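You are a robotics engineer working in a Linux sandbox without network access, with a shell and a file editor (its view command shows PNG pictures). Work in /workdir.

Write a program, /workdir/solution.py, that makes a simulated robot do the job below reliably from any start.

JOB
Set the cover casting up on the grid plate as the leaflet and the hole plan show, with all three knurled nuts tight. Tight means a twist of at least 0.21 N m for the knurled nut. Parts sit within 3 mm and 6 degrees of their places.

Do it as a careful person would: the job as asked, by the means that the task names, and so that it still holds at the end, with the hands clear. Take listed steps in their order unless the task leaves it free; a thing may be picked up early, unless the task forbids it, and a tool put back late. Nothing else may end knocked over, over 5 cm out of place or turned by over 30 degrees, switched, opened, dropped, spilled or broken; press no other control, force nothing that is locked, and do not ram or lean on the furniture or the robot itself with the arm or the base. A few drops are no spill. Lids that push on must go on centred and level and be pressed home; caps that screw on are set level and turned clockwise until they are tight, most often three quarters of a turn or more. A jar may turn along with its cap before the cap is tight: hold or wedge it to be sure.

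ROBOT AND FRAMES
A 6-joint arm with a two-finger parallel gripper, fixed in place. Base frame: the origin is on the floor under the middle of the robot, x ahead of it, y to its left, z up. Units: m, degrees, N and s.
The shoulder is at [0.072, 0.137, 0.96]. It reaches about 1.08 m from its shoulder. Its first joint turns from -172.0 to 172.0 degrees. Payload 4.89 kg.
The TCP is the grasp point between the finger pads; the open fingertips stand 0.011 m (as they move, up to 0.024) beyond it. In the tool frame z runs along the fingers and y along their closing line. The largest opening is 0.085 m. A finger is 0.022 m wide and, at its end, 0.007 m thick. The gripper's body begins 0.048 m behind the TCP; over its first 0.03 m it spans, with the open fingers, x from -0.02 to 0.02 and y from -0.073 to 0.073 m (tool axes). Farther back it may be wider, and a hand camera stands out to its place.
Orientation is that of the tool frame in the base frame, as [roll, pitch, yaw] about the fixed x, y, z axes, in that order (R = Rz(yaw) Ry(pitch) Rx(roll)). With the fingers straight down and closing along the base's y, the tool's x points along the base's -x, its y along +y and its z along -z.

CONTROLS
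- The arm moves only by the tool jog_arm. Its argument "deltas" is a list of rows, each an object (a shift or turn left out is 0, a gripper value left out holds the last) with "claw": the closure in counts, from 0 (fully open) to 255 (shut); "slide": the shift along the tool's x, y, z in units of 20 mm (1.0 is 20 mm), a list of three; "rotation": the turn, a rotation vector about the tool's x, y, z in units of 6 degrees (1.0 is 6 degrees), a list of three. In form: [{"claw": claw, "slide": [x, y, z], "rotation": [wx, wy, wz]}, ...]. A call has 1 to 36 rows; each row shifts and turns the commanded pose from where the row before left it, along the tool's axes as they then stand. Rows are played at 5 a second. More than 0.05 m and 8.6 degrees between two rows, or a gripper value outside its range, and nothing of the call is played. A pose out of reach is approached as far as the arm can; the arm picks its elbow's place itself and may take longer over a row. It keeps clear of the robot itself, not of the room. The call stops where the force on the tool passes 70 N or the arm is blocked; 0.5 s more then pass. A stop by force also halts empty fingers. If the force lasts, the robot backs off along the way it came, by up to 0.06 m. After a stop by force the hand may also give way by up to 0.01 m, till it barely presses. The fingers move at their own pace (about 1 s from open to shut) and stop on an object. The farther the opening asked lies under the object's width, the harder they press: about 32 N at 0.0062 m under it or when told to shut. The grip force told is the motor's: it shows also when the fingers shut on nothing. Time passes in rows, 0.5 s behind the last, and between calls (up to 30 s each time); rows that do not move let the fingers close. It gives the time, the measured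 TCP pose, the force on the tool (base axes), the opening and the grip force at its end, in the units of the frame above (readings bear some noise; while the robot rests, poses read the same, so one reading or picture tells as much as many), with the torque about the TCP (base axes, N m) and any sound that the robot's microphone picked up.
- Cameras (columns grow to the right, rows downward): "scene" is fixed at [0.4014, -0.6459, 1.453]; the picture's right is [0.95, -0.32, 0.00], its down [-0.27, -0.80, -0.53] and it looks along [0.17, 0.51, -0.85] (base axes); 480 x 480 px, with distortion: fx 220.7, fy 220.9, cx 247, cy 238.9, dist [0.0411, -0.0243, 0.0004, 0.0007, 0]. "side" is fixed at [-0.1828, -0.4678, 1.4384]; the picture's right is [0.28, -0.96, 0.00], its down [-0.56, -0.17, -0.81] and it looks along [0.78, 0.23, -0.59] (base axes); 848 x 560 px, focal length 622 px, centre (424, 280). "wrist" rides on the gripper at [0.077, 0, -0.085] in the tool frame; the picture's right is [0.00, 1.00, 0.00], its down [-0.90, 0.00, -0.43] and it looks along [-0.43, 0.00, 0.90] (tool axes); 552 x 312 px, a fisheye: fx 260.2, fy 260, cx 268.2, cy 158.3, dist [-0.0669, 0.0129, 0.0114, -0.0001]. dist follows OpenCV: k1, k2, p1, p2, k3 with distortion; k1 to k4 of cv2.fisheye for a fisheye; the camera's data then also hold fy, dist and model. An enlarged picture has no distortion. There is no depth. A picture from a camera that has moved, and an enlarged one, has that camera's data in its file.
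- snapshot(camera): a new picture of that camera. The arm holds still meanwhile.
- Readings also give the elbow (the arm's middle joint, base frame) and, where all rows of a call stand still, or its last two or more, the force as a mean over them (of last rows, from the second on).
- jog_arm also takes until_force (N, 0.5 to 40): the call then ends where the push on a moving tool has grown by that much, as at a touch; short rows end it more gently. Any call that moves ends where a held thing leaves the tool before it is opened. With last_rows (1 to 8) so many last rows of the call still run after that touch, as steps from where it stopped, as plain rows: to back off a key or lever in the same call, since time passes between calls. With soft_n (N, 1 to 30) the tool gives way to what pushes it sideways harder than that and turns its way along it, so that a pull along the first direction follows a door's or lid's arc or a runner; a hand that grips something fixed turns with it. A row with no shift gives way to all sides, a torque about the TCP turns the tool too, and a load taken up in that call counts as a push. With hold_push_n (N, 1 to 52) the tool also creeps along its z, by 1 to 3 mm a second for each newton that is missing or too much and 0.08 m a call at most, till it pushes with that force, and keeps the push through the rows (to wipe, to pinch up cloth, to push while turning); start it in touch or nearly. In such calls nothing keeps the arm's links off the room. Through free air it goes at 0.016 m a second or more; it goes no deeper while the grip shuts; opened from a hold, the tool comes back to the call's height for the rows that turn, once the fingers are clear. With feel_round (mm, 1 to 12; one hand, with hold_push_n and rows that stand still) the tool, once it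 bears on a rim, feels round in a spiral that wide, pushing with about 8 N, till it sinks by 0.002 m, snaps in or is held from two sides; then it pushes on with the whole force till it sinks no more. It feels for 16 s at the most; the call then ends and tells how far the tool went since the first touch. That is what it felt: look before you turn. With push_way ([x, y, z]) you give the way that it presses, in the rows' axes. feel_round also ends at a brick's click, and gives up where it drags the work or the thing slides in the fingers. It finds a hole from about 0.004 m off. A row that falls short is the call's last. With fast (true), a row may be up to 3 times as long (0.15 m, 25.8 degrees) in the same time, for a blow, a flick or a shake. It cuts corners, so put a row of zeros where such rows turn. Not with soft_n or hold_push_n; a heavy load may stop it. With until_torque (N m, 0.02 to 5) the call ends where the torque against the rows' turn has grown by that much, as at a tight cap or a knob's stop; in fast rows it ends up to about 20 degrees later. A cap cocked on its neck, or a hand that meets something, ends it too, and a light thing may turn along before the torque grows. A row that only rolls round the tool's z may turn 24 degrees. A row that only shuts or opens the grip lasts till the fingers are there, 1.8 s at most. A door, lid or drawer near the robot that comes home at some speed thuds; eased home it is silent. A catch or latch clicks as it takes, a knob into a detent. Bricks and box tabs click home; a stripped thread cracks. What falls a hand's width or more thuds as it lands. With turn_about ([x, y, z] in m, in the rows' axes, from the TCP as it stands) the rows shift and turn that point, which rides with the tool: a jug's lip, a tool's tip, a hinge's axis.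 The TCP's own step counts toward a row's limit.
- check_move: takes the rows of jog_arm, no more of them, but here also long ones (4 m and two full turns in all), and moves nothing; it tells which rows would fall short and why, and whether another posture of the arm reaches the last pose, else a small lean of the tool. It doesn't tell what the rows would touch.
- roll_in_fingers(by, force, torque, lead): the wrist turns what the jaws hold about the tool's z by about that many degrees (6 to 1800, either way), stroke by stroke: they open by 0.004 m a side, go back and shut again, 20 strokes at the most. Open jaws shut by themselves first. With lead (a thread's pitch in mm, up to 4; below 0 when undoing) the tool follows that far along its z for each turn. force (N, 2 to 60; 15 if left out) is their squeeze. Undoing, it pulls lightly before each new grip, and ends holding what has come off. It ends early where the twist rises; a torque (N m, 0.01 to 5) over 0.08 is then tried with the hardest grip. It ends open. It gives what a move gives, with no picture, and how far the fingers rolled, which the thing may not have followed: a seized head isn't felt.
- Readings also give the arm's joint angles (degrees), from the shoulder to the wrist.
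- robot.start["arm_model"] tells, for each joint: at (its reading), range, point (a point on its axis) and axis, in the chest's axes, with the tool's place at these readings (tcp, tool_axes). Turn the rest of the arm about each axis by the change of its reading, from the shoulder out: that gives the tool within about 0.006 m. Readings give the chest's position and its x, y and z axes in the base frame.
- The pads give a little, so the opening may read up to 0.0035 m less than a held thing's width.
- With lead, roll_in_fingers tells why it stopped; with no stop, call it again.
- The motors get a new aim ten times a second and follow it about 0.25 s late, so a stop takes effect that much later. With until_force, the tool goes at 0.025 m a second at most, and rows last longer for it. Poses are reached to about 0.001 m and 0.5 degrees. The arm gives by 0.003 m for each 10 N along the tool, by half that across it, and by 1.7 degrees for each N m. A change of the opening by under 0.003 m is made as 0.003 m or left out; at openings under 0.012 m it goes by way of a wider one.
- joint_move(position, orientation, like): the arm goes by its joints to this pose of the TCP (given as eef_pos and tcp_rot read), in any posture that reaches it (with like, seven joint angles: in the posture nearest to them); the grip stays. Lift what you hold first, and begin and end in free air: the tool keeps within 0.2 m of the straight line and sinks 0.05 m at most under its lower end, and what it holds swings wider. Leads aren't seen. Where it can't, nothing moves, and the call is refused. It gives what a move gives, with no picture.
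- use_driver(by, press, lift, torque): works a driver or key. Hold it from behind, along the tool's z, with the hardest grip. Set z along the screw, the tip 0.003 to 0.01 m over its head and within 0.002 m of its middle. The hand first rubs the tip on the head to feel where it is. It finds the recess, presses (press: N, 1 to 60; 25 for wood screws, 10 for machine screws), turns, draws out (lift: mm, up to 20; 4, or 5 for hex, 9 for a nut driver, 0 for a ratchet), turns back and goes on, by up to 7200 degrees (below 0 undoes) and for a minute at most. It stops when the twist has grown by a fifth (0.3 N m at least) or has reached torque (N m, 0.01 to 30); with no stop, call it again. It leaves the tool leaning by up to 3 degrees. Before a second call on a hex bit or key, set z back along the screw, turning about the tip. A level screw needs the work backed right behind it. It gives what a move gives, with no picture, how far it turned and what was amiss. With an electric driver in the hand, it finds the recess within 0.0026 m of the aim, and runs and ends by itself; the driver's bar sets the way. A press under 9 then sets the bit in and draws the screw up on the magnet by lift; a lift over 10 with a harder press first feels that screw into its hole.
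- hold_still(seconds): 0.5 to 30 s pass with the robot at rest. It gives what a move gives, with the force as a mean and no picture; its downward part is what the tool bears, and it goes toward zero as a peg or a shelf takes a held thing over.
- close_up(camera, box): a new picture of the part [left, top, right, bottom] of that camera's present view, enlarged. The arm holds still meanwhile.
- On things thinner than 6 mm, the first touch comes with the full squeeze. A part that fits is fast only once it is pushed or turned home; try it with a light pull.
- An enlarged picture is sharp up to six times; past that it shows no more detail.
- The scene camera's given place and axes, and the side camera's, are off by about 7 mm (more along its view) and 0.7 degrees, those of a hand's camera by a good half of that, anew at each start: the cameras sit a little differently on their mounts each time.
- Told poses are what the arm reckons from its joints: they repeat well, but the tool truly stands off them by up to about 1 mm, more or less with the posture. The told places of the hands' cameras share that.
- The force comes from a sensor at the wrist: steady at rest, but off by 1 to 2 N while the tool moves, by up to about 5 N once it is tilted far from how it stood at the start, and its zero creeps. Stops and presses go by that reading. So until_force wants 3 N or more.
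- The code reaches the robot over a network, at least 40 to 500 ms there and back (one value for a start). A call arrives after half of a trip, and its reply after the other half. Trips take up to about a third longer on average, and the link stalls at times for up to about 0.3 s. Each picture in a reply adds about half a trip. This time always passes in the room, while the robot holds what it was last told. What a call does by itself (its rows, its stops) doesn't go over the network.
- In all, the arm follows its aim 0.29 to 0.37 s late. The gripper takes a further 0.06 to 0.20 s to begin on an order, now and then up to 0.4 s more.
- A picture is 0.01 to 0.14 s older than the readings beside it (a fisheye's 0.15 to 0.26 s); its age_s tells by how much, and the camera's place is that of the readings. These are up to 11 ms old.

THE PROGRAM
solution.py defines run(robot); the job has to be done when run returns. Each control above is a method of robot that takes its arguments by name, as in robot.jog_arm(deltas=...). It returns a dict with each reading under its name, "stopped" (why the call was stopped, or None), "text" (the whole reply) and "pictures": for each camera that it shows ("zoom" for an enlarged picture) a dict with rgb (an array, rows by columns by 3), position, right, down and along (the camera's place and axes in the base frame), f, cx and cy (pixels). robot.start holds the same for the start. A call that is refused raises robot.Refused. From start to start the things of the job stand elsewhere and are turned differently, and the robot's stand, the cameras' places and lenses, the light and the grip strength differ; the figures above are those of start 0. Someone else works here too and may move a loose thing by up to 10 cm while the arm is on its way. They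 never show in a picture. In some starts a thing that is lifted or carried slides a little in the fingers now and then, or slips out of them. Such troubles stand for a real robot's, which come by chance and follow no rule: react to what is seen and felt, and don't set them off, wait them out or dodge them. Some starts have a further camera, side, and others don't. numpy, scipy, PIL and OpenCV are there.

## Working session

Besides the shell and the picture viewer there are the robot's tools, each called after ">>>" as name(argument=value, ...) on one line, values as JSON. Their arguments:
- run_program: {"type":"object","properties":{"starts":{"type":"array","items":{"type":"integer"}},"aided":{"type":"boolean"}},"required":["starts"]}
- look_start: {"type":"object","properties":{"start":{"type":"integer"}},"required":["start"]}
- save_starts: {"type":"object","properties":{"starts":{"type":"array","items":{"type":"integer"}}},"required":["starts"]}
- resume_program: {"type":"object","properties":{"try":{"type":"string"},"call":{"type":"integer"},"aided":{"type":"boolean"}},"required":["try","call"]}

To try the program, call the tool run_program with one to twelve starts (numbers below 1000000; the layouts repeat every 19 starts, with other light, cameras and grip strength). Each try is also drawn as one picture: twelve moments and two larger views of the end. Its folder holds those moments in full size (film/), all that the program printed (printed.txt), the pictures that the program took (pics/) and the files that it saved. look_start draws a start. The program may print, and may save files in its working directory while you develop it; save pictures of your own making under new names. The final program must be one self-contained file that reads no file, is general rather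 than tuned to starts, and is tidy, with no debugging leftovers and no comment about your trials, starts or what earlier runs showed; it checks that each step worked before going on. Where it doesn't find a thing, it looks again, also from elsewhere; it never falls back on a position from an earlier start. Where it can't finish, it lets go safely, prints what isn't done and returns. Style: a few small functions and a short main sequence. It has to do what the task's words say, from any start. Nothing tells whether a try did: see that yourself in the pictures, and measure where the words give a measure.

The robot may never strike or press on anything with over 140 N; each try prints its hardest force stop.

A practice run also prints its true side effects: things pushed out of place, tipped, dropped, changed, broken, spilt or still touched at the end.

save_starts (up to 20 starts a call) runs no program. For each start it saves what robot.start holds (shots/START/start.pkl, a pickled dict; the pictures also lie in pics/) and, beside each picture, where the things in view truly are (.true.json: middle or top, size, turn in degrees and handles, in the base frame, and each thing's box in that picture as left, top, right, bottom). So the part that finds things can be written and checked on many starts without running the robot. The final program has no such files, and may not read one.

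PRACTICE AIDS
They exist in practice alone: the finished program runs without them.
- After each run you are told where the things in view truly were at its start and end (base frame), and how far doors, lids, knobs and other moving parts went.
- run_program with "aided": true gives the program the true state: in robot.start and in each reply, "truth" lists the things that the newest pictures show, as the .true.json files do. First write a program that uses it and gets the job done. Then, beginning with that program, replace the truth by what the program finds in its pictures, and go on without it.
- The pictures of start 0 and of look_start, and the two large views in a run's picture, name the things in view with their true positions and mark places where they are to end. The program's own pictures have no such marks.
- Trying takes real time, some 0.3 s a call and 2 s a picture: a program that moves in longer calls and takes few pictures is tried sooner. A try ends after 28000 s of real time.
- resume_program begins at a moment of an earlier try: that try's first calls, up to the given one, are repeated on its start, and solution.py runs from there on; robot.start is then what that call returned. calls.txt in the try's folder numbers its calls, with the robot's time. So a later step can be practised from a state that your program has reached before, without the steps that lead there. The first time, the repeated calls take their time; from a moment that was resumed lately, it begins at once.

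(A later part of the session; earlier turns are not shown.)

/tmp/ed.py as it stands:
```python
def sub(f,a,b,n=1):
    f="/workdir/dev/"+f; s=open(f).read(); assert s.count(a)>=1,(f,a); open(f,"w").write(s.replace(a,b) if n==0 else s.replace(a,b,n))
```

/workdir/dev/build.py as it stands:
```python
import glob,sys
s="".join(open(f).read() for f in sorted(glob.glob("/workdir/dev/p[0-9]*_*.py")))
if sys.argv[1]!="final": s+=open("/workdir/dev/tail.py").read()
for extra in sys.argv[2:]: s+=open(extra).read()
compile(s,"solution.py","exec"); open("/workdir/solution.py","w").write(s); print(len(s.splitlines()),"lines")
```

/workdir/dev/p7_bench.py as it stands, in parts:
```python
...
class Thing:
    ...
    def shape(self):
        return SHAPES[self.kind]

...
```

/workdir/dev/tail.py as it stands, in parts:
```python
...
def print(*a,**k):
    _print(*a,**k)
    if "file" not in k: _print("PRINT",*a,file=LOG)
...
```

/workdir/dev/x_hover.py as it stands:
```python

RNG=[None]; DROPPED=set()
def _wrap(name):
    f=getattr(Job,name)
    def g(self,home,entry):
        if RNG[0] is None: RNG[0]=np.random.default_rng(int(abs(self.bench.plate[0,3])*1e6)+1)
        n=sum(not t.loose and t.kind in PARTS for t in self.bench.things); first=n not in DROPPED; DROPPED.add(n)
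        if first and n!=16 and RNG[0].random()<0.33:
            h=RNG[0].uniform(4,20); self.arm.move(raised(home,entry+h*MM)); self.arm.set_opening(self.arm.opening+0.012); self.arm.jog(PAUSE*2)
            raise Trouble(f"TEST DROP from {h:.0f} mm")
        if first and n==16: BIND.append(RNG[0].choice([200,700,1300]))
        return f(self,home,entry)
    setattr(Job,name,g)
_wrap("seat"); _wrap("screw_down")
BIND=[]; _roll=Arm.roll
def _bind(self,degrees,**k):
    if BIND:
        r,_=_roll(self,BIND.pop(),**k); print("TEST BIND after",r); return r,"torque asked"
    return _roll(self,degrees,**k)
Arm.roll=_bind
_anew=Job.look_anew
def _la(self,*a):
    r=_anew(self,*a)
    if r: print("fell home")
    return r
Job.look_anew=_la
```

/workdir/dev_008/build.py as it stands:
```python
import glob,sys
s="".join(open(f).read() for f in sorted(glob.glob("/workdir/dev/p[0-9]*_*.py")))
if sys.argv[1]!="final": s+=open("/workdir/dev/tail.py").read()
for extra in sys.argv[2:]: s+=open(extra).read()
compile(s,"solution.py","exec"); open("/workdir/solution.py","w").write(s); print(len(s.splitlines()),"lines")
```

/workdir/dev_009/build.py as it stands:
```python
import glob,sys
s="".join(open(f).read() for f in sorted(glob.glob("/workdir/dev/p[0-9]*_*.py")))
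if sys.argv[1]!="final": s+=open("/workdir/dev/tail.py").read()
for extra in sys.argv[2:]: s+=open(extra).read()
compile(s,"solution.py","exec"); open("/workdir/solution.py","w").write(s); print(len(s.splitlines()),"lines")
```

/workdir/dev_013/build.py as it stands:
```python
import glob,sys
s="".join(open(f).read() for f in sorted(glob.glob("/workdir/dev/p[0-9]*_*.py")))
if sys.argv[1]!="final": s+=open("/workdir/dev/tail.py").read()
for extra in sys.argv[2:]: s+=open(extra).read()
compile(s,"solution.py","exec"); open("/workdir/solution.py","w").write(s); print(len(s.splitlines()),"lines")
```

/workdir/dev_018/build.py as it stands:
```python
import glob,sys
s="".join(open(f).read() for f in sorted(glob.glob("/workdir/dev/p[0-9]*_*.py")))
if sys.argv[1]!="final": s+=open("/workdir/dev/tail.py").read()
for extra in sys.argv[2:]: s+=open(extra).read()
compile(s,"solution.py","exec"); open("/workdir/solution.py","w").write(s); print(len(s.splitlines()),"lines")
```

>>> run_program(starts=[21,24,28,31,35,37])

```text
start 21: the program ran to its end; ended at 99 s after 40 calls; force stops 0; side effects: none; picture: runs/021_start21/film.png
truly, at the start (base frame, m): rest button middle [0.857, -0.17, 0.756], turned 101.0 degrees; rest button middle [0.621, -0.029, 0.756], turned -45.0 degrees; rest button middle [0.469, -0.24, 0.756], turned 52.0 degrees; bullet dowel middle [0.826, -0.257, 0.763], turned 117.0 degrees; bullet dowel middle [0.763, 0.006, 0.763], turned 132.0 degrees; heel post middle [0.652, -0.146, 0.764], turned 79.0 degrees; heel post middle [0.572, -0.139, 0.764], turned 112.0 degrees; heel post middle [0.745, -0.171, 0.764], turned 132.0 degrees; probe ball post middle [0.776, -0.199, 0.766], turned -9.0 degrees; cover casting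 middle [0.477, -0.547, 0.756], turned -110.0 degrees; strap clamp middle [0.108, -0.553, 0.746], turned -141.0 degrees; thick washer middle [0.255, -0.46, 0.755], turned -135.0 degrees; strap clamp middle [0.386, -0.417, 0.746], turned -46.0 degrees; thick washer middle [0.291, -0.495, 0.755], turned -138.0 degrees; strap clamp middle [0.428, -0.683, 0.746], turned -9.0 degrees; thick washer middle [0.325, -0.53, 0.755], turned -135.0 degrees
truly, at the end (base frame, m): rest button middle [0.857, -0.17, 0.756], turned 101.0 degrees; rest button middle [0.586, -0.079, 0.75], turned -35.0 degrees; rest button middle [0.469, -0.24, 0.756], turned 52.0 degrees; bullet dowel middle [0.826, -0.257, 0.763], turned 117.0 degrees; bullet dowel middle [0.763, 0.006, 0.763], turned 132.0 degrees; heel post middle [0.652, -0.146, 0.764], turned 79.0 degrees; heel post middle [0.572, -0.139, 0.764], turned 112.0 degrees; heel post middle [0.745, -0.171, 0.764], turned 132.0 degrees; probe ball post middle [0.776, -0.199, 0.766], turned -9.0 degrees; cover casting middle [0.477, -0.547, 0.756], turned -110.0 degrees; strap clamp middle [0.108, -0.553, 0.746], turned -141.0 degrees; thick washer middle [0.255, -0.46, 0.755], turned -135.0 degrees; strap clamp middle [0.386, -0.417, 0.746], turned -46.0 degrees; thick washer middle [0.291, -0.495, 0.755], turned -138.0 degrees; strap clamp middle [0.428, -0.683, 0.746], turned -9.0 degrees; thick washer middle [0.325, -0.53, 0.755], turned -135.0 degrees
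button for C1: the fingers did not get round it
 run
    job.install(*to_do[0])
    ~~~~~~~~~~~^^^^^^^^^^^
  File "solution.py", line 1490, in g
    try: return f(self,*a,**k)
                ~^^^^^^^^^^^^^
  File "solution.py", line 1411, in install
    if attempt == 0 or not self.look_anew(Thing(kind, goal), attempt):
                           ~~~~~~~~~~~~~~^^^^^^^^^^^^^^^^^^^^^^^^^^^^
  File "solution.py", line 1549, in _la
    r=_anew(self,*a)
  File "solution.py", line 1240, in look_anew
    self.bench.things += [placed] * home
                         ~~~~~~~~~^~~~~~
TypeError: can't multiply sequence by non-int of type 'numpy.bool'

start 24: the program ran to its end; ended at 146 s after 61 calls; force stops 0; side effects: none; picture: runs/021_start24/film.png
truly, at the start (base frame, m): rest button middle [0.851, 0.04, 0.756], turned -105.0 degrees; rest button middle [0.686, 0.002, 0.756], turned 120.0 degrees; rest button middle [0.872, -0.083, 0.756], turned -166.0 degrees; bullet dowel middle [0.767, -0.217, 0.763], turned -33.0 degrees; bullet dowel middle [0.626, 0.032, 0.763], turned -167.0 degrees; heel post middle [0.619, -0.082, 0.764], turned -120.0 degrees; heel post middle [0.545, -0.056, 0.764], turned -74.0 degrees; heel post middle [0.838, -0.247, 0.764], turned -10.0 degrees; probe ball post middle [0.429, -0.228, 0.766], turned -115.0 degrees; cover casting middle [0.391, -0.578, 0.756], turned -40.0 degrees; strap clamp middle [0.3, -0.348, 0.746], turned 9.0 degrees; thick washer middle [0.219, -0.424, 0.755], turned -135.0 degrees; strap clamp middle [0.155, -0.498, 0.746], turned -45.0 degrees; thick washer middle [0.255, -0.46, 0.755], turned -135.0 degrees; strap clamp middle [0.373, -0.405, 0.746], turned -145.0 degrees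; thick washer middle [0.29, -0.495, 0.755], turned -135.0 degrees
truly, at the end (base frame, m): rest button middle [0.541, -0.201, 0.766], turned -90.0 degrees; rest button middle [0.686, 0.002, 0.756], turned 120.0 degrees; rest button middle [0.484, -0.258, 0.766], turned 105.0 degrees; bullet dowel middle [0.767, -0.217, 0.763], turned -33.0 degrees; bullet dowel middle [0.626, 0.032, 0.763], turned -167.0 degrees; heel post middle [0.619, -0.082, 0.764], turned -120.0 degrees; heel post middle [0.545, -0.056, 0.764], turned -74.0 degrees; heel post middle [0.838, -0.247, 0.764], turned -10.0 degrees; probe ball post middle [0.429, -0.228, 0.766], turned -115.0 degrees; cover casting middle [0.391, -0.578, 0.756], turned -40.0 degrees; strap clamp middle [0.3, -0.348, 0.746], turned 9.0 degrees; thick washer middle [0.219, -0.424, 0.755], turned -135.0 degrees; strap clamp middle [0.155, -0.498, 0.746], turned -45.0 degrees; thick washer middle [0.255, -0.46, 0.755], turned -135.0 degrees; strap clamp middle [0.373, -0.405, 0.746], turned -145.0 degrees; thick washer middle [0.29, -0.495, 0.755], turned -135.0 degrees
button for E1: TEST DROP from 10 mm
 run
    job.install(*to_do[0])
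    ~~~~~~~~~~~^^^^^^^^^^^
  File "solution.py", line 1490, in g
    try: return f(self,*a,**k)
                ~^^^^^^^^^^^^^
  File "solution.py", line 1411, in install
    if attempt == 0 or not self.look_anew(Thing(kind, goal), attempt):
                           ~~~~~~~~~~~~~~^^^^^^^^^^^^^^^^^^^^^^^^^^^^
  File "solution.py", line 1549, in _la
    r=_anew(self,*a)
  File "solution.py", line 1240, in look_anew
    self.bench.things += [placed] * home
                         ~~~~~~~~~^~~~~~
TypeError: can't multiply sequence by non-int of type 'numpy.bool'

start 28: the program ran to its end; ended at 285 s after 134 calls; force stops 0; side effects: none; picture: runs/021_start28/film.png
truly, at the start (base frame, m): rest button middle [0.828, -0.015, 0.756], turned 123.0 degrees; rest button middle [0.781, -0.208, 0.756], turned 40.0 degrees; rest button middle [0.663, 0.07, 0.756], turned 165.0 degrees; bullet dowel middle [0.663, -0.39, 0.763], turned 157.0 degrees; bullet dowel middle [0.482, -0.091, 0.763], turned 11.0 degrees; heel post middle [0.683, -0.335, 0.764], turned -58.0 degrees; heel post middle [0.709, -0.228, 0.764], turned -113.0 degrees; heel post middle [0.89, -0.141, 0.764], turned 61.0 degrees; probe ball post middle [0.535, -0.064, 0.766], turned -132.0 degrees; cover casting middle [0.379, -0.545, 0.756], turned -49.0 degrees; strap clamp middle [0.234, -0.374, 0.746], turned 21.0 degrees; thick washer middle [0.184, -0.46, 0.755], turned -135.0 degrees; strap clamp middle [0.305, -0.42, 0.746], turned -147.0 degrees; thick washer middle [0.219, -0.495, 0.755], turned -135.0 degrees; strap clamp middle [0.335, -0.274, 0.746], turned 9.0 degrees; thick washer middle [0.255, -0.53, 0.755], turned -135.0 degrees
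truly, at the end (base frame, m): rest button middle [0.449, -0.293, 0.766], turned 32.0 degrees; rest button middle [0.505, -0.237, 0.766], turned 89.0 degrees; rest button middle [0.534, -0.321, 0.766], turned 120.0 degrees; bullet dowel middle [0.478, -0.322, 0.773], turned 157.0 degrees; bullet dowel middle [0.563, -0.293, 0.773], turned -3.0 degrees; heel post middle [0.683, -0.335, 0.764], turned -58.0 degrees; heel post middle [0.562, -0.18, 0.774], turned -53.0 degrees; heel post middle [0.77, -0.192, 0.764], turned 38.0 degrees; probe ball post middle [0.535, -0.064, 0.766], turned -132.0 degrees; cover casting middle [0.379, -0.545, 0.756], turned -49.0 degrees; strap clamp middle [0.234, -0.374, 0.746], turned 21.0 degrees; thick washer middle [0.184, -0.46, 0.755], turned -135.0 degrees; strap clamp middle [0.305, -0.42, 0.746], turned -147.0 degrees; thick washer middle [0.219, -0.495, 0.755], turned -135.0 degrees; strap clamp middle [0.335, -0.274, 0.746], turned 9.0 degrees; thick washer middle [0.255, -0.53, 0.755], turned -135.0 degrees
heel for G1: stopped in row 11: the held thing left the tool; the commanded pose is now the measured one
 run
    job.install(*to_do[0])
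    ~~~~~~~~~~~^^^^^^^^^^^
  File "solution.py", line 1490, in g
    try: return f(self,*a,**k)
                ~^^^^^^^^^^^^^
  File "solution.py", line 1411, in install
    if attempt == 0 or not self.look_anew(Thing(kind, goal), attempt):
                           ~~~~~~~~~~~~~~^^^^^^^^^^^^^^^^^^^^^^^^^^^^
  File "solution.py", line 1549, in _la
    r=_anew(self,*a)
  File "solution.py", line 1240, in look_anew
    self.bench.things += [placed] * home
                         ~~~~~~~~~^~~~~~
TypeError: can't multiply sequence by non-int of type 'numpy.bool'

start 31: the program ran to its end; ended at 116 s after 51 calls; force stops 0; side effects: none; picture: runs/021_start31/film.png
truly, at the start (base frame, m): rest button middle [0.91, -0.166, 0.756], turned 71.0 degrees; rest button middle [0.495, -0.231, 0.756], turned -92.0 degrees; rest button middle [0.858, -0.02, 0.756], turned 70.0 degrees; bullet dowel middle [0.967, 0.005, 0.763], turned -118.0 degrees; bullet dowel middle [0.493, -0.156, 0.763], turned -18.0 degrees; heel post middle [0.667, -0.122, 0.764], turned -24.0 degrees; heel post middle [0.589, -0.127, 0.764], turned 67.0 degrees; heel post middle [0.563, -0.092, 0.764], turned 148.0 degrees; probe ball post middle [0.549, -0.16, 0.766], turned -97.0 degrees; cover casting middle [0.491, -0.525, 0.756], turned -90.0 degrees; strap clamp middle [0.209, -0.42, 0.746], turned 60.0 degrees; thick washer middle [0.255, -0.46, 0.755], turned -135.0 degrees; strap clamp middle [0.374, -0.434, 0.746], turned -60.0 degrees; thick washer middle [0.29, -0.495, 0.755], turned -135.0 degrees; strap clamp middle [0.376, -0.305, 0.746], turned -28.0 degrees; thick washer middle [0.325, -0.53, 0.755], turned -135.0 degrees
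truly, at the end (base frame, m): rest button middle [0.91, -0.166, 0.756], turned 71.0 degrees; rest button middle [0.576, -0.236, 0.766], turned -30.0 degrees; rest button middle [0.858, -0.02, 0.756], turned 70.0 degrees; bullet dowel middle [0.967, 0.005, 0.763], turned -118.0 degrees; bullet dowel middle [0.493, -0.156, 0.763], turned -18.0 degrees; heel post middle [0.667, -0.122, 0.764], turned -24.0 degrees; heel post middle [0.589, -0.127, 0.764], turned 67.0 degrees; heel post middle [0.563, -0.092, 0.764], turned 148.0 degrees; probe ball post middle [0.549, -0.16, 0.766], turned -97.0 degrees; cover casting middle [0.491, -0.525, 0.756], turned -90.0 degrees; strap clamp middle [0.209, -0.42, 0.746], turned 60.0 degrees; thick washer middle [0.255, -0.46, 0.755], turned -135.0 degrees; strap clamp middle [0.374, -0.434, 0.746], turned -60.0 degrees; thick washer middle [0.29, -0.495, 0.755], turned -135.0 degrees; strap clamp middle [0.376, -0.305, 0.746], turned -28.0 degrees; thick washer middle [0.325, -0.53, 0.755], turned -135.0 degrees
button for C1: TEST DROP from 13 mm
 run
    job.install(*to_do[0])
    ~~~~~~~~~~~^^^^^^^^^^^
  File "solution.py", line 1490, in g
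    try: return f(self,*a,**k)
                ~^^^^^^^^^^^^^
  File "solution.py", line 1411, in install
    if attempt == 0 or not self.look_anew(Thing(kind, goal), attempt):
                           ~~~~~~~~~~~~~~^^^^^^^^^^^^^^^^^^^^^^^^^^^^
  File "solution.py", line 1549, in _la
    r=_anew(self,*a)
  File "solution.py", line 1240, in look_anew
    self.bench.things += [placed] * home
                         ~~~~~~~~~^~~~~~
TypeError: can't multiply sequence by non-int of type 'numpy.bool'

start 35: the program ran to its end; ended at 153 s after 62 calls; force stops 0; side effects: none; picture: runs/021_start35/film.png
truly, at the start (base frame, m): rest button middle [1.022, 0.005, 0.756], turned 159.0 degrees; rest button middle [0.758, -0.012, 0.756], turned 17.0 degrees; rest button middle [0.978, -0.273, 0.756], turned 34.0 degrees; bullet dowel middle [0.794, 0.08, 0.763], turned 124.0 degrees; bullet dowel middle [0.892, -0.268, 0.763], turned 34.0 degrees; heel post middle [0.778, -0.166, 0.764], turned -60.0 degrees; heel post middle [0.868, -0.364, 0.764], turned -158.0 degrees; heel post middle [0.847, 0.094, 0.764], turned -65.0 degrees; probe ball post middle [0.559, -0.215, 0.766], turned 63.0 degrees; cover casting middle [0.567, -0.555, 0.756], turned 109.0 degrees; strap clamp middle [0.455, -0.262, 0.746], turned -161.0 degrees; thick washer middle [0.325, -0.459, 0.755], turned -135.0 degrees; strap clamp middle [0.399, -0.375, 0.746], turned 89.0 degrees; thick washer middle [0.361, -0.494, 0.755], turned -138.0 degrees; strap clamp middle [0.608, -0.139, 0.746], turned 151.0 degrees; thick washer middle [0.396, -0.53, 0.755], turned -135.0 degrees
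truly, at the end (base frame, m): rest button middle [1.022, 0.005, 0.756], turned 159.0 degrees; rest button middle [0.647, -0.237, 0.766], turned 48.0 degrees; rest button middle [0.591, -0.293, 0.766], turned 5.0 degrees; bullet dowel middle [0.794, 0.08, 0.763], turned 124.0 degrees; bullet dowel middle [0.892, -0.268, 0.763], turned 34.0 degrees; heel post middle [0.778, -0.166, 0.764], turned -60.0 degrees; heel post middle [0.868, -0.364, 0.764], turned -158.0 degrees; heel post middle [0.847, 0.094, 0.764], turned -65.0 degrees; probe ball post middle [0.559, -0.215, 0.766], turned 63.0 degrees; cover casting middle [0.567, -0.555, 0.756], turned 109.0 degrees; strap clamp middle [0.455, -0.262, 0.746], turned -161.0 degrees; thick washer middle [0.325, -0.459, 0.755], turned -135.0 degrees; strap clamp middle [0.399, -0.375, 0.746], turned 89.0 degrees; thick washer middle [0.361, -0.494, 0.755], turned -138.0 degrees; strap clamp middle [0.608, -0.139, 0.746], turned 151.0 degrees; thick washer middle [0.396, -0.53, 0.755], turned -135.0 degrees
button for E1: TEST DROP from 10 mm
 run
    job.install(*to_do[0])
    ~~~~~~~~~~~^^^^^^^^^^^
  File "solution.py", line 1490, in g
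    try: return f(self,*a,**k)
                ~^^^^^^^^^^^^^
  File "solution.py", line 1411, in install
    if attempt == 0 or not self.look_anew(Thing(kind, goal), attempt):
                           ~~~~~~~~~~~~~~^^^^^^^^^^^^^^^^^^^^^^^^^^^^
  File "solution.py", line 1549, in _la
    r=_anew(self,*a)
  File "solution.py", line 1240, in look_anew
    self.bench.things += [placed] * home
                         ~~~~~~~~~^~~~~~
TypeError: can't multiply sequence by non-int of type 'numpy.bool'

start 37: the program ran to its end; ended at 97 s after 42 calls; force stops 0; side effects: none; picture: runs/021_start37/film.png
truly, at the start (base frame, m): rest button middle [0.527, -0.266, 0.756], turned 50.0 degrees; rest button middle [0.691, -0.031, 0.756], turned 178.0 degrees; rest button middle [0.819, -0.302, 0.756], turned 121.0 degrees; bullet dowel middle [0.948, -0.18, 0.763], turned -116.0 degrees; bullet dowel middle [0.918, -0.023, 0.763], turned -100.0 degrees; heel post middle [0.622, -0.158, 0.764], turned -6.0 degrees; heel post middle [0.75, -0.28, 0.764], turned -95.0 degrees; heel post middle [0.709, -0.253, 0.764], turned 124.0 degrees; probe ball post middle [0.688, -0.219, 0.766], turned 129.0 degrees; cover casting middle [0.463, -0.592, 0.756], turned 42.0 degrees; strap clamp middle [0.167, -0.653, 0.746], turned -107.0 degrees; thick washer middle [0.255, -0.53, 0.755], turned -135.0 degrees; strap clamp middle [0.383, -0.489, 0.746], turned -168.0 degrees; thick washer middle [0.29, -0.566, 0.755], turned -135.0 degrees; strap clamp middle [0.452, -0.285, 0.746], turned 95.0 degrees; thick washer middle [0.325, -0.601, 0.755], turned -135.0 degrees
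truly, at the end (base frame, m): rest button middle [0.527, -0.266, 0.756], turned 50.0 degrees; rest button middle [0.778, -0.014, 0.75], turned 100.0 degrees; rest button middle [0.819, -0.302, 0.756], turned 121.0 degrees; bullet dowel middle [0.948, -0.18, 0.763], turned -116.0 degrees; bullet dowel middle [0.918, -0.023, 0.763], turned -100.0 degrees; heel post middle [0.622, -0.158, 0.764], turned -6.0 degrees; heel post middle [0.75, -0.28, 0.764], turned -95.0 degrees; heel post middle [0.709, -0.253, 0.764], turned 124.0 degrees; probe ball post middle [0.688, -0.219, 0.766], turned 129.0 degrees; cover casting middle [0.463, -0.592, 0.756], turned 42.0 degrees; strap clamp middle [0.167, -0.653, 0.746], turned -107.0 degrees; thick washer middle [0.255, -0.53, 0.755], turned -135.0 degrees; strap clamp middle [0.383, -0.489, 0.746], turned -168.0 degrees; thick washer middle [0.29, -0.566, 0.755], turned -135.0 degrees; strap clamp middle [0.452, -0.285, 0.746], turned 95.0 degrees; thick washer middle [0.325, -0.601, 0.755], turned -135.0 degrees
button for C1: the fingers did not get round it
 run
    job.install(*to_do[0])
    ~~~~~~~~~~~^^^^^^^^^^^
  File "solution.py", line 1490, in g
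    try: return f(self,*a,**k)
                ~^^^^^^^^^^^^^
  File "solution.py", line 1411, in install
    if attempt == 0 or not self.look_anew(Thing(kind, goal), attempt):
                           ~~~~~~~~~~~~~~^^^^^^^^^^^^^^^^^^^^^^^^^^^^
  File "solution.py", line 1549, in _la
    r=_anew(self,*a)
  File "solution.py", line 1240, in look_anew
    self.bench.things += [placed] * home
                         ~~~~~~~~~^~~~~~
TypeError: can't multiply sequence by non-int of type 'numpy.bool'
```

```bash
cd /workdir/dev; python3 - <<'E'
exec(open("/tmp/ed.py").read())
sub("p9_job.py","        self.bench.things += [placed] * home\n","        if home:\n            self.bench.things.append(placed)\n")
E
for s in 21 37; do grep -A16 "^install" /workdir/runs/021_start$s/log.txt | cut -c1-260; ls /workdir/runs/021_start$s/; done
```

```text
install ======== ('button', 'C1', -12, 0)
free_hand 
pick button at [-219. -196.   -6.] cost 1.6 lean 0/0
  #21 t=70 jog_arm rows=19  pos=[0.6191, -0.0287, 0.8588] F=[0.2, -1.4, -0.8] T=[0.2, 0.02, 0.0] w=0.0274 g=0.1 stop=None
  #22 t=71 jog_arm rows=3  pos=[0.619, -0.0285, 0.8495] F=[0.8, -0.7, -0.6] T=[0.1, 0.12, 0.02] w=0.0274 g=0.0 stop=None
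  fit #23 button q=0.80 d=[ 0.1 -0.3  0.1] r=[ 0.  0. -0.]
  rivals [(0, 0.79), (1, 0.41), (1, 0.36), (2, 0.29)]
  #24 t=73 jog_arm rows=3  pos=[0.62, -0.0301, 0.8239] F=[-0.3, -0.9, -0.5] T=[0.12, -0.03, 0.02] w=0.0274 g=0.1 stop=None
  #25 t=77 jog_arm rows=14 {'until_force': 5} pos=[0.6203, -0.0292, 0.7796] F=[0.0, 0.1, -0.6] T=[-0.01, 0.01, 0.02] w=0.0274 g=0.1 stop=None
  #26 t=78 jog_arm rows=1  pos=[0.6203, -0.0292, 0.7796] F=[0.2, -0.2, -0.8] T=[0.03, 0.03, 0.02] w=0.0 g=21.5 stop=None
  TROUBLE in pick : the fingers did not get round it
PRINT button for C1: the fingers did not get round it
free_hand 
is_home 
  #27 t=81 jog_arm rows=9  pos=[0.5503, -0.2301, 0.8985] F=[-0.2, -0.6, -0.8] T=[0.1, -0.01, 0.01] w=0.0 g=21.2 stop=None
  fit #28 button q=0.09 d=[ 4.3 -0.8  0. ] r=[ 0.  0. -0.]
  #29 t=86 jog_arm rows=13  pos=[0.8907, -0.0143, 1.0515] F=[-0.8, -2.0, -1.2] T=[0.28, -0.11, 0.01] w=0.0851 g=0.1 stop=None
calls.txt
film
film.png
fit023.jpg
fit028.jpg
log.pkl
log.txt
pics
printed.txt
solution.py
stock012.jpg
install ======== ('button', 'C1', -12, 0)
free_hand 
pick button at [-317. -194.   -6.] cost 1.6 lean 0/0
  #23 t=70 jog_arm rows=21  pos=[0.6911, -0.0297, 0.8616] F=[-0.2, 0.5, 0.2] T=[-0.11, -0.04, -0.01] w=0.0273 g=0.0 stop=None
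  #24 t=71 jog_arm rows=3  pos=[0.6916, -0.0305, 0.8496] F=[-0.2, 0.3, 0.0] T=[-0.06, -0.03, 0.0] w=0.0273 g=0.0 stop=None
  fit #25 button q=0.85 d=[ 0.1 -0.1  0.1] r=[ 0.  0. -0.]
  rivals [(0, 0.85), (1, 0.45), (1, 0.44), (2, 0.37)]
  #26 t=73 jog_arm rows=3  pos=[0.6915, -0.0309, 0.8239] F=[-0.2, 0.6, 0.4] T=[-0.1, -0.02, 0.01] w=0.0273 g=0.1 stop=None
  #27 t=76 jog_arm rows=14 {'until_force': 5} pos=[0.6915, -0.0308, 0.7795] F=[0.1, 0.6, 0.8] T=[-0.11, 0.01, 0.01] w=0.0273 g=0.0 stop=None
  #28 t=78 jog_arm rows=1  pos=[0.6916, -0.0307, 0.7795] F=[0.2, 0.3, 0.8] T=[-0.07, 0.03, -0.01] w=0.0 g=20.2 stop=None
  TROUBLE in pick : the fingers did not get round it
PRINT button for C1: the fingers did not get round it
free_hand 
is_home 
  #29 t=81 jog_arm rows=11  pos=[0.5507, -0.3011, 0.897] F=[0.3, 0.4, -0.1] T=[-0.06, 0.04, -0.01] w=0.0 g=20.3 stop=None
  fit #30 button q=0.10 d=[ 4.3 -0.8  0. ] r=[0. 0. 0.]
  #31 t=86 jog_arm rows=13  pos=[0.8926, -0.086, 1.0507] F=[0.1, 0.2, 0.0] T=[-0.04, 0.0, 0.0] w=0.085 g=0.0 stop=None
calls.txt
film
film.png
fit025.jpg
fit030.jpg
log.pkl
log.txt
pics
printed.txt
solution.py
stock014.jpg
```

```bash
cd /workdir/runs; ls 021_start21/film 021_start37/film; cat 021_start21/calls.txt | tail -22; grep -h "did not get round" */log.txt | grep PRINT | sort | uniq -c; grep -l "did not get round" */log.txt
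```

```text
021_start21/film:
00_0s.png
01_5s.png
02_13s.png
03_23s.png
04_29s.png
05_34s.png
06_70s.png
07_77s.png
08_86s.png
09_91s.png
10_96s.png
11_99s.png

021_start37/film:
00_0s.png
01_7s.png
02_14s.png
03_14s.png
04_25s.png
05_32s.png
06_70s.png
07_77s.png
08_85s.png
09_85s.png
10_92s.png
11_97s.png
19 34.0 s jog_arm
20 34.1 s close_up
21 69.7 s jog_arm
22 71.1 s jog_arm
23 71.3 s close_up
24 73.0 s jog_arm
25 76.7 s jog_arm
26 78.3 s jog_arm
27 81.0 s jog_arm
28 81.1 s close_up
29 85.8 s jog_arm
30 85.9 s close_up
31 88.3 s jog_arm
32 88.5 s close_up
33 90.9 s jog_arm
34 91.0 s close_up
35 93.4 s jog_arm
36 93.5 s close_up
37 95.9 s jog_arm
38 96.0 s close_up
39 98.4 s jog_arm
40 98.6 s close_up
      5 PRINT ball for G5: the fingers did not get round it
      5 PRINT button for C1: the fingers did not get round it
      1 PRINT button for C1: the fingers did not get round the button
      1 PRINT button for D3: the fingers did not get round it
      1 PRINT button for E1: the fingers did not get round it
      1 PRINT clamp for B1: the fingers did not get round the clamp
      1 PRINT clamp for D4: the fingers did not get round it
      1 PRINT nut for B1: the fingers did not get round it
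      1 PRINT nut for F1: the fingers did not get round the nut
      1 PRINT washer for D4: the fingers did not get round it
008_start0/log.txt
008_start1/log.txt
008_start4/log.txt
009_start13/log.txt
009_start14/log.txt
009_start16/log.txt
009_start3/log.txt
009_start9/log.txt
013_start12/log.txt
013_start16/log.txt
014_start2/log.txt
015_start0/log.txt
017_start12/log.txt
021_start21/log.txt
021_start37/log.txt
```

View /workdir/runs/021_start21/film.png

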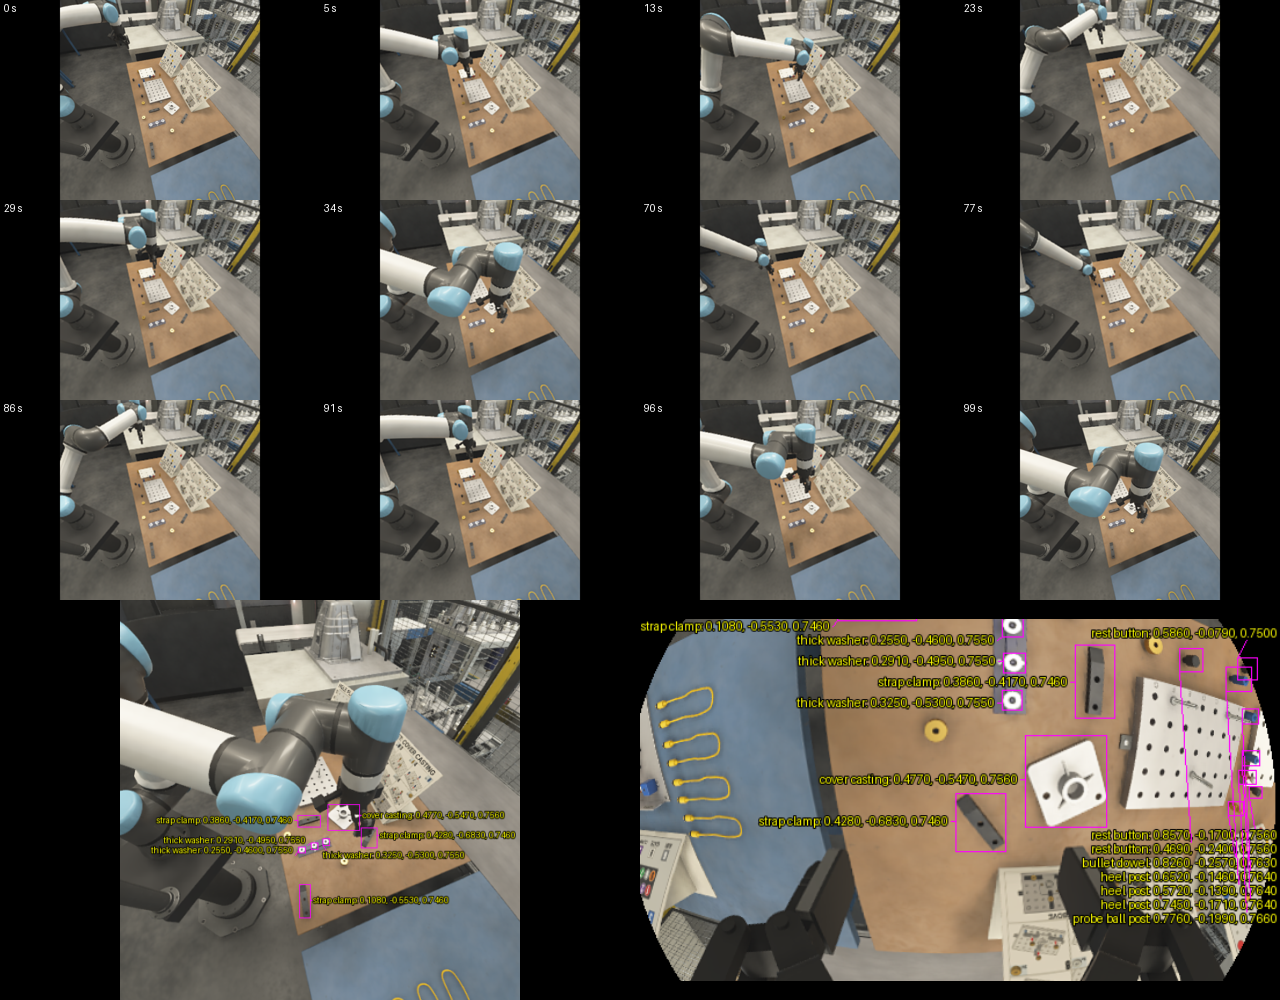

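```bash
cd /workdir/runs; python3 - <<'E'
import cv2,numpy as np
rows=[]
for d in ("021_start21","021_start37"):
    import glob
    fs=sorted(glob.glob(d+"/film/*.png")); r=[]
    for f in fs[5:9]:
        im=cv2.imread(f); h,w=im.shape[:2]; print(f,im.shape)
        r.append(cv2.resize(im[int(h*.2):int(h*.5),int(w*.25):int(w*.55)],(450,450),interpolation=cv2.INTER_CUBIC))
    rows.append(np.hstack(r))
cv2.imwrite("/workdir/v/a.jpg",np.vstack(rows))
E
for d in 008_start0 008_start1 008_start4 009_start13 009_start14 009_start16 009_start3 009_start9; do echo $d; grep -B7 -m1 "TROUBLE.*did not get round" $d/log.txt | grep "pick\|fit\|#" | cut -c1-170 | tail -4; grep "^stock" $d/log.txt | head -2 | sed 's/.*ball/ball/' | cut -c1-200; done
```

```text
021_start21/film/05_34s.png (400, 640, 3)
021_start21/film/06_70s.png (400, 640, 3)
021_start21/film/07_77s.png (400, 640, 3)
021_start21/film/08_86s.png (400, 640, 3)
021_start37/film/05_32s.png (400, 640, 3)
021_start37/film/06_70s.png (400, 640, 3)
021_start37/film/07_77s.png (400, 640, 3)
021_start37/film/08_85s.png (400, 640, 3)
008_start0
  #155 t=327 jog_arm rows=3  pos=[0.5105, -0.5183, 0.8112] F=[-0.1, 0.4, -0.2] T=[-0.08, -0.02, 0.01] w=0.0292 g=0.0 stop=None
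  #156 t=330 jog_arm rows=14 {'until_force': 5} pos=[0.51, -0.5187, 0.7671] F=[0.2, 0.3, 0.0] T=[-0.06, 0.02, 0.01] w=0.0292 g=0.0 stop=None
  #157 t=332 jog_arm rows=1  pos=[0.51, -0.5187, 0.7671] F=[0.3, 0.4, 0.0] T=[-0.06, 0.04, 0.02] w=0.0 g=23.6 stop=None
  TROUBLE in pick : the fingers did not get round the clamp
ball[-190.  -67.] button[  62. -160.] button[-437.  -10.] button[-158.   -1.]
ball[-190.  -67.]
008_start1
  #308 t=886 jog_arm rows=3  pos=[0.2236, -0.5762, 0.8142] F=[0.6, -1.0, 0.7] T=[0.15, 0.1, 0.02] w=0.0364 g=0.1 stop=None
  #309 t=890 jog_arm rows=14 {'until_force': 5} pos=[0.2234, -0.5766, 0.7684] F=[0.7, -0.6, 0.9] T=[0.08, 0.12, -0.01] w=0.0364 g=0.0 stop=None
  #310 t=892 jog_arm rows=1  pos=[0.2234, -0.5766, 0.7684] F=[0.7, -0.3, 0.7] T=[0.04, 0.12, -0.01] w=0.0 g=36.2 stop=None
  TROUBLE in pick : the fingers did not get round the nut
ball[-57. 154.] button[-106.  150.] button[-309.  129.] button[-175.   73.]
ball[-56. 155.]
008_start4
  #24 t=77 jog_arm rows=3  pos=[0.7259, -0.0107, 0.8242] F=[0.2, -0.3, 0.6] T=[0.04, 0.01, -0.01] w=0.0275 g=0.1 stop=None
  #25 t=80 jog_arm rows=14 {'until_force': 5} pos=[0.7253, -0.0107, 0.7794] F=[-0.3, -0.2, 0.6] T=[0.02, -0.03, -0.02] w=0.0275 g=0.0 stop=None
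  #26 t=82 jog_arm rows=1  pos=[0.7253, -0.0107, 0.7795] F=[0.0, -0.1, 0.7] T=[0.0, 0.01, -0.02] w=0.0 g=25.2 stop=None
  TROUBLE in pick : the fingers did not get round the button
ball[  -1. -120.] button[-378.  104.] button[-306. -186.] button[-204. -215.]
ball[  -1. -120.] button[-378.  104.] button[-391. -150.]L button[-204. -215.]
009_start13
  #52 t=133 jog_arm rows=3  pos=[0.6376, -0.0929, 0.8337] F=[0.0, -0.1, 0.5] T=[0.01, 0.0, 0.0] w=0.0277 g=0.1 stop=None
  #53 t=137 jog_arm rows=14 {'until_force': 5} pos=[0.6376, -0.0926, 0.7883] F=[-0.2, -1.0, 1.0] T=[0.14, -0.03, 0.0] w=0.0277 g=0.2 stop=None
  #54 t=138 jog_arm rows=1  pos=[0.6376, -0.0926, 0.7884] F=[-0.3, -0.8, 0.5] T=[0.11, -0.04, -0.01] w=0.0 g=30.9 stop=None
  TROUBLE in pick : the fingers did not get round it
ball[ -68. -153.] button[-434.   82.] button[-396.  -45.] button[  -7. -118.]
ball[ -67. -153.] button[ -45. -194.]L
009_start14
  #28 t=90 jog_arm rows=3  pos=[0.7238, 0.0674, 0.824] F=[-0.4, 0.1, 0.4] T=[-0.02, -0.05, -0.01] w=0.0272 g=0.0 stop=None
  #29 t=94 jog_arm rows=14 {'until_force': 5} pos=[0.7238, 0.0693, 0.78] F=[0.0, -0.2, 0.0] T=[0.03, 0.0, 0.01] w=0.0272 g=0.1 stop=None
  #30 t=95 jog_arm rows=1  pos=[0.7238, 0.0693, 0.7801] F=[-0.1, -0.1, -0.1] T=[0.0, -0.01, 0.0] w=0.0 g=31.4 stop=None
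  TROUBLE in pick : the fingers did not get round it
ball[-201. -174.] button[-318.  151.] button[-242.   98.] button[-310. -192.]
ball[-200. -174.] button[-369. -157.]L button[-318.  151.] button[-242.   98.]
009_start16
  #39 t=109 jog_arm rows=3  pos=[0.971, -0.2674, 0.826] F=[0.4, -0.6, 0.9] T=[0.07, 0.11, 0.03] w=0.0275 g=0.1 stop=None
  #40 t=113 jog_arm rows=14 {'until_force': 5} pos=[0.9709, -0.2682, 0.7819] F=[0.1, -0.4, 0.7] T=[0.02, 0.06, 0.03] w=0.0275 g=0.1 stop=None
  #41 t=114 jog_arm rows=1  pos=[0.9709, -0.2682, 0.782] F=[0.2, -0.3, 1.1] T=[0.03, 0.1, 0.01] w=0.0 g=32.2 stop=None
  TROUBLE in pick : the fingers did not get round it
ball[   7. -157.] button[-248.  179.] button[-476.   14.] button[-278. -161.]
ball[   7. -157.] button[-333.  197.]L button[-476.   15.]
009_start3
  #254 t=536 jog_arm rows=3  pos=[0.392, -0.6801, 0.8146] F=[2.0, 0.2, 0.5] T=[-0.03, 0.29, -0.03] w=0.0365 g=0.1 stop=None
  #255 t=539 jog_arm rows=14 {'until_force': 5} pos=[0.3916, -0.6786, 0.7702] F=[2.0, -0.5, 0.0] T=[0.07, 0.27, 0.0] w=0.0365 g=0.1 stop=None
  #256 t=541 jog_arm rows=1  pos=[0.3915, -0.6786, 0.7702] F=[1.4, 0.1, 0.2] T=[0.0, 0.18, -0.01] w=0.0 g=20.8 stop=None
  TROUBLE in pick : the fingers did not get round it
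ball[-234.   83.] button[-315.  103.] button[-177.  127.] button[-156.   59.]L
ball[-234.   83.]
009_start9
  #24 t=75 jog_arm rows=3  pos=[0.7804, -0.2087, 0.824] F=[0.1, -0.3, 0.5] T=[0.03, 0.01, 0.0] w=0.0276 g=0.1 stop=None
  #25 t=79 jog_arm rows=14 {'until_force': 5} pos=[0.7808, -0.208, 0.7798] F=[0.1, -0.5, 0.3] T=[0.07, 0.02, 0.02] w=0.0276 g=0.1 stop=None
  #26 t=80 jog_arm rows=1  pos=[0.7808, -0.208, 0.7798] F=[0.1, -0.5, 0.1] T=[0.06, 0.01, 0.01] w=0.0 g=22.0 stop=None
  TROUBLE in pick : the fingers did not get round it
ball[-183. -182.] button[-254.   94.] button[-424.   -8.] button[-368. -185.]
ball[-183. -182.] button[-424.   -8.] button[-221.  137.]L button[-368. -185.]
```

View /workdir/v/a.jpg

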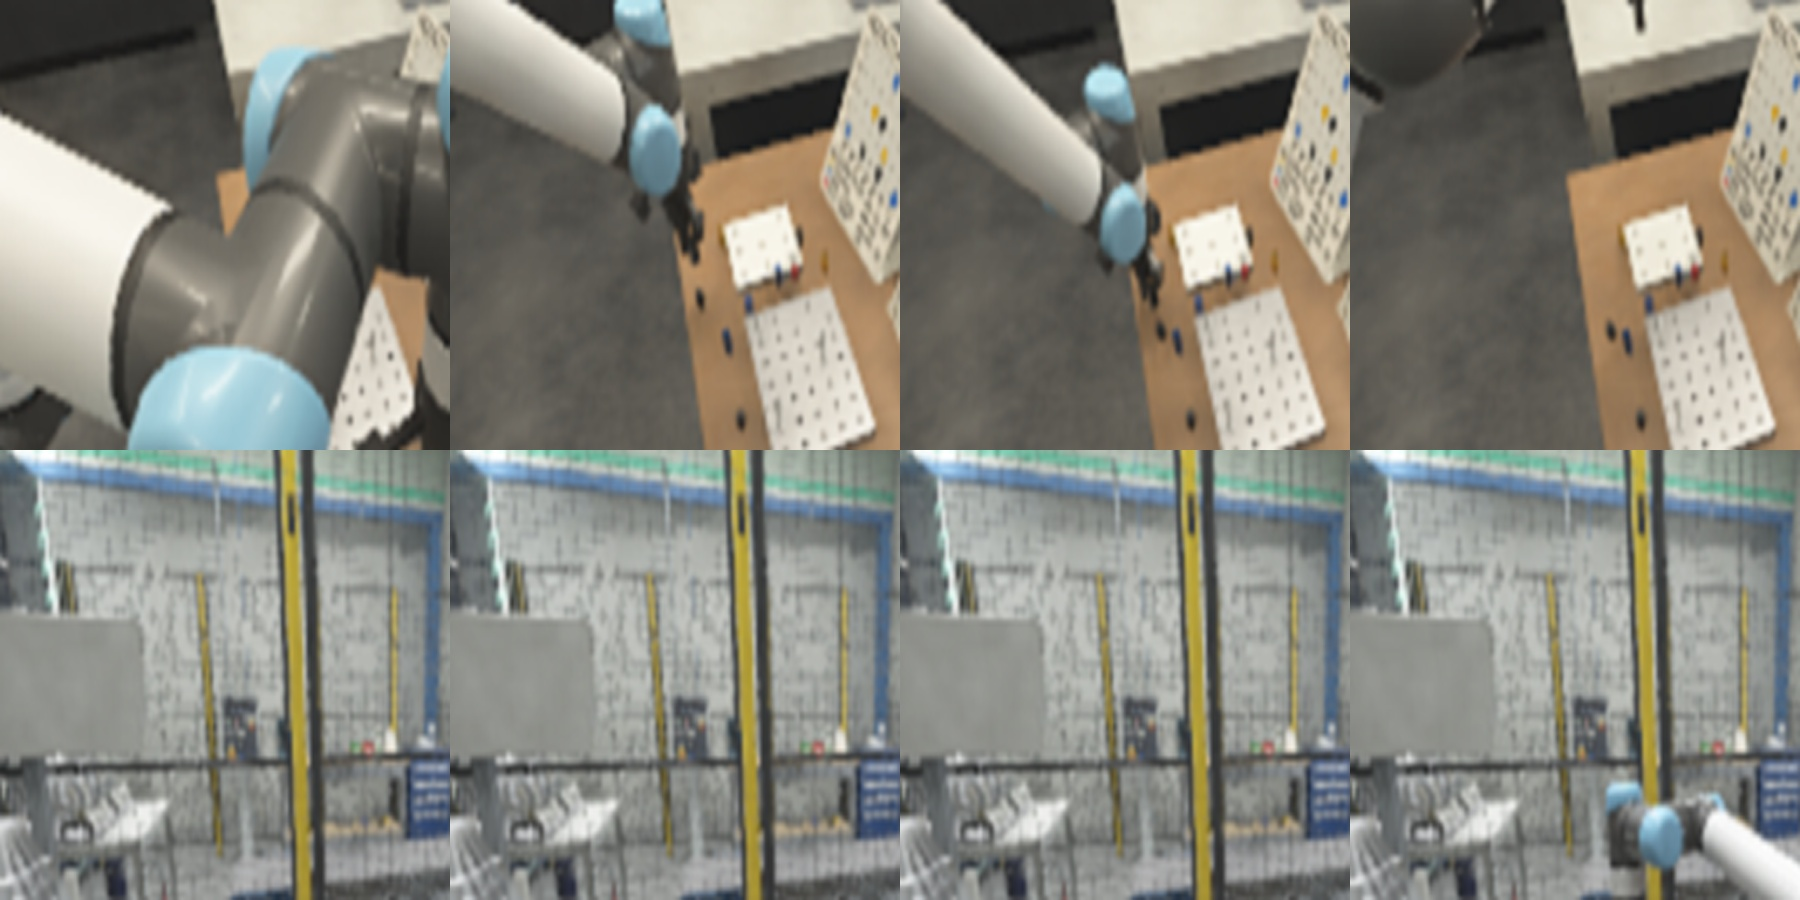

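```bash
cd /workdir/dev; python3 build.py dev x_hover.py
```

```text
1553 lines
```

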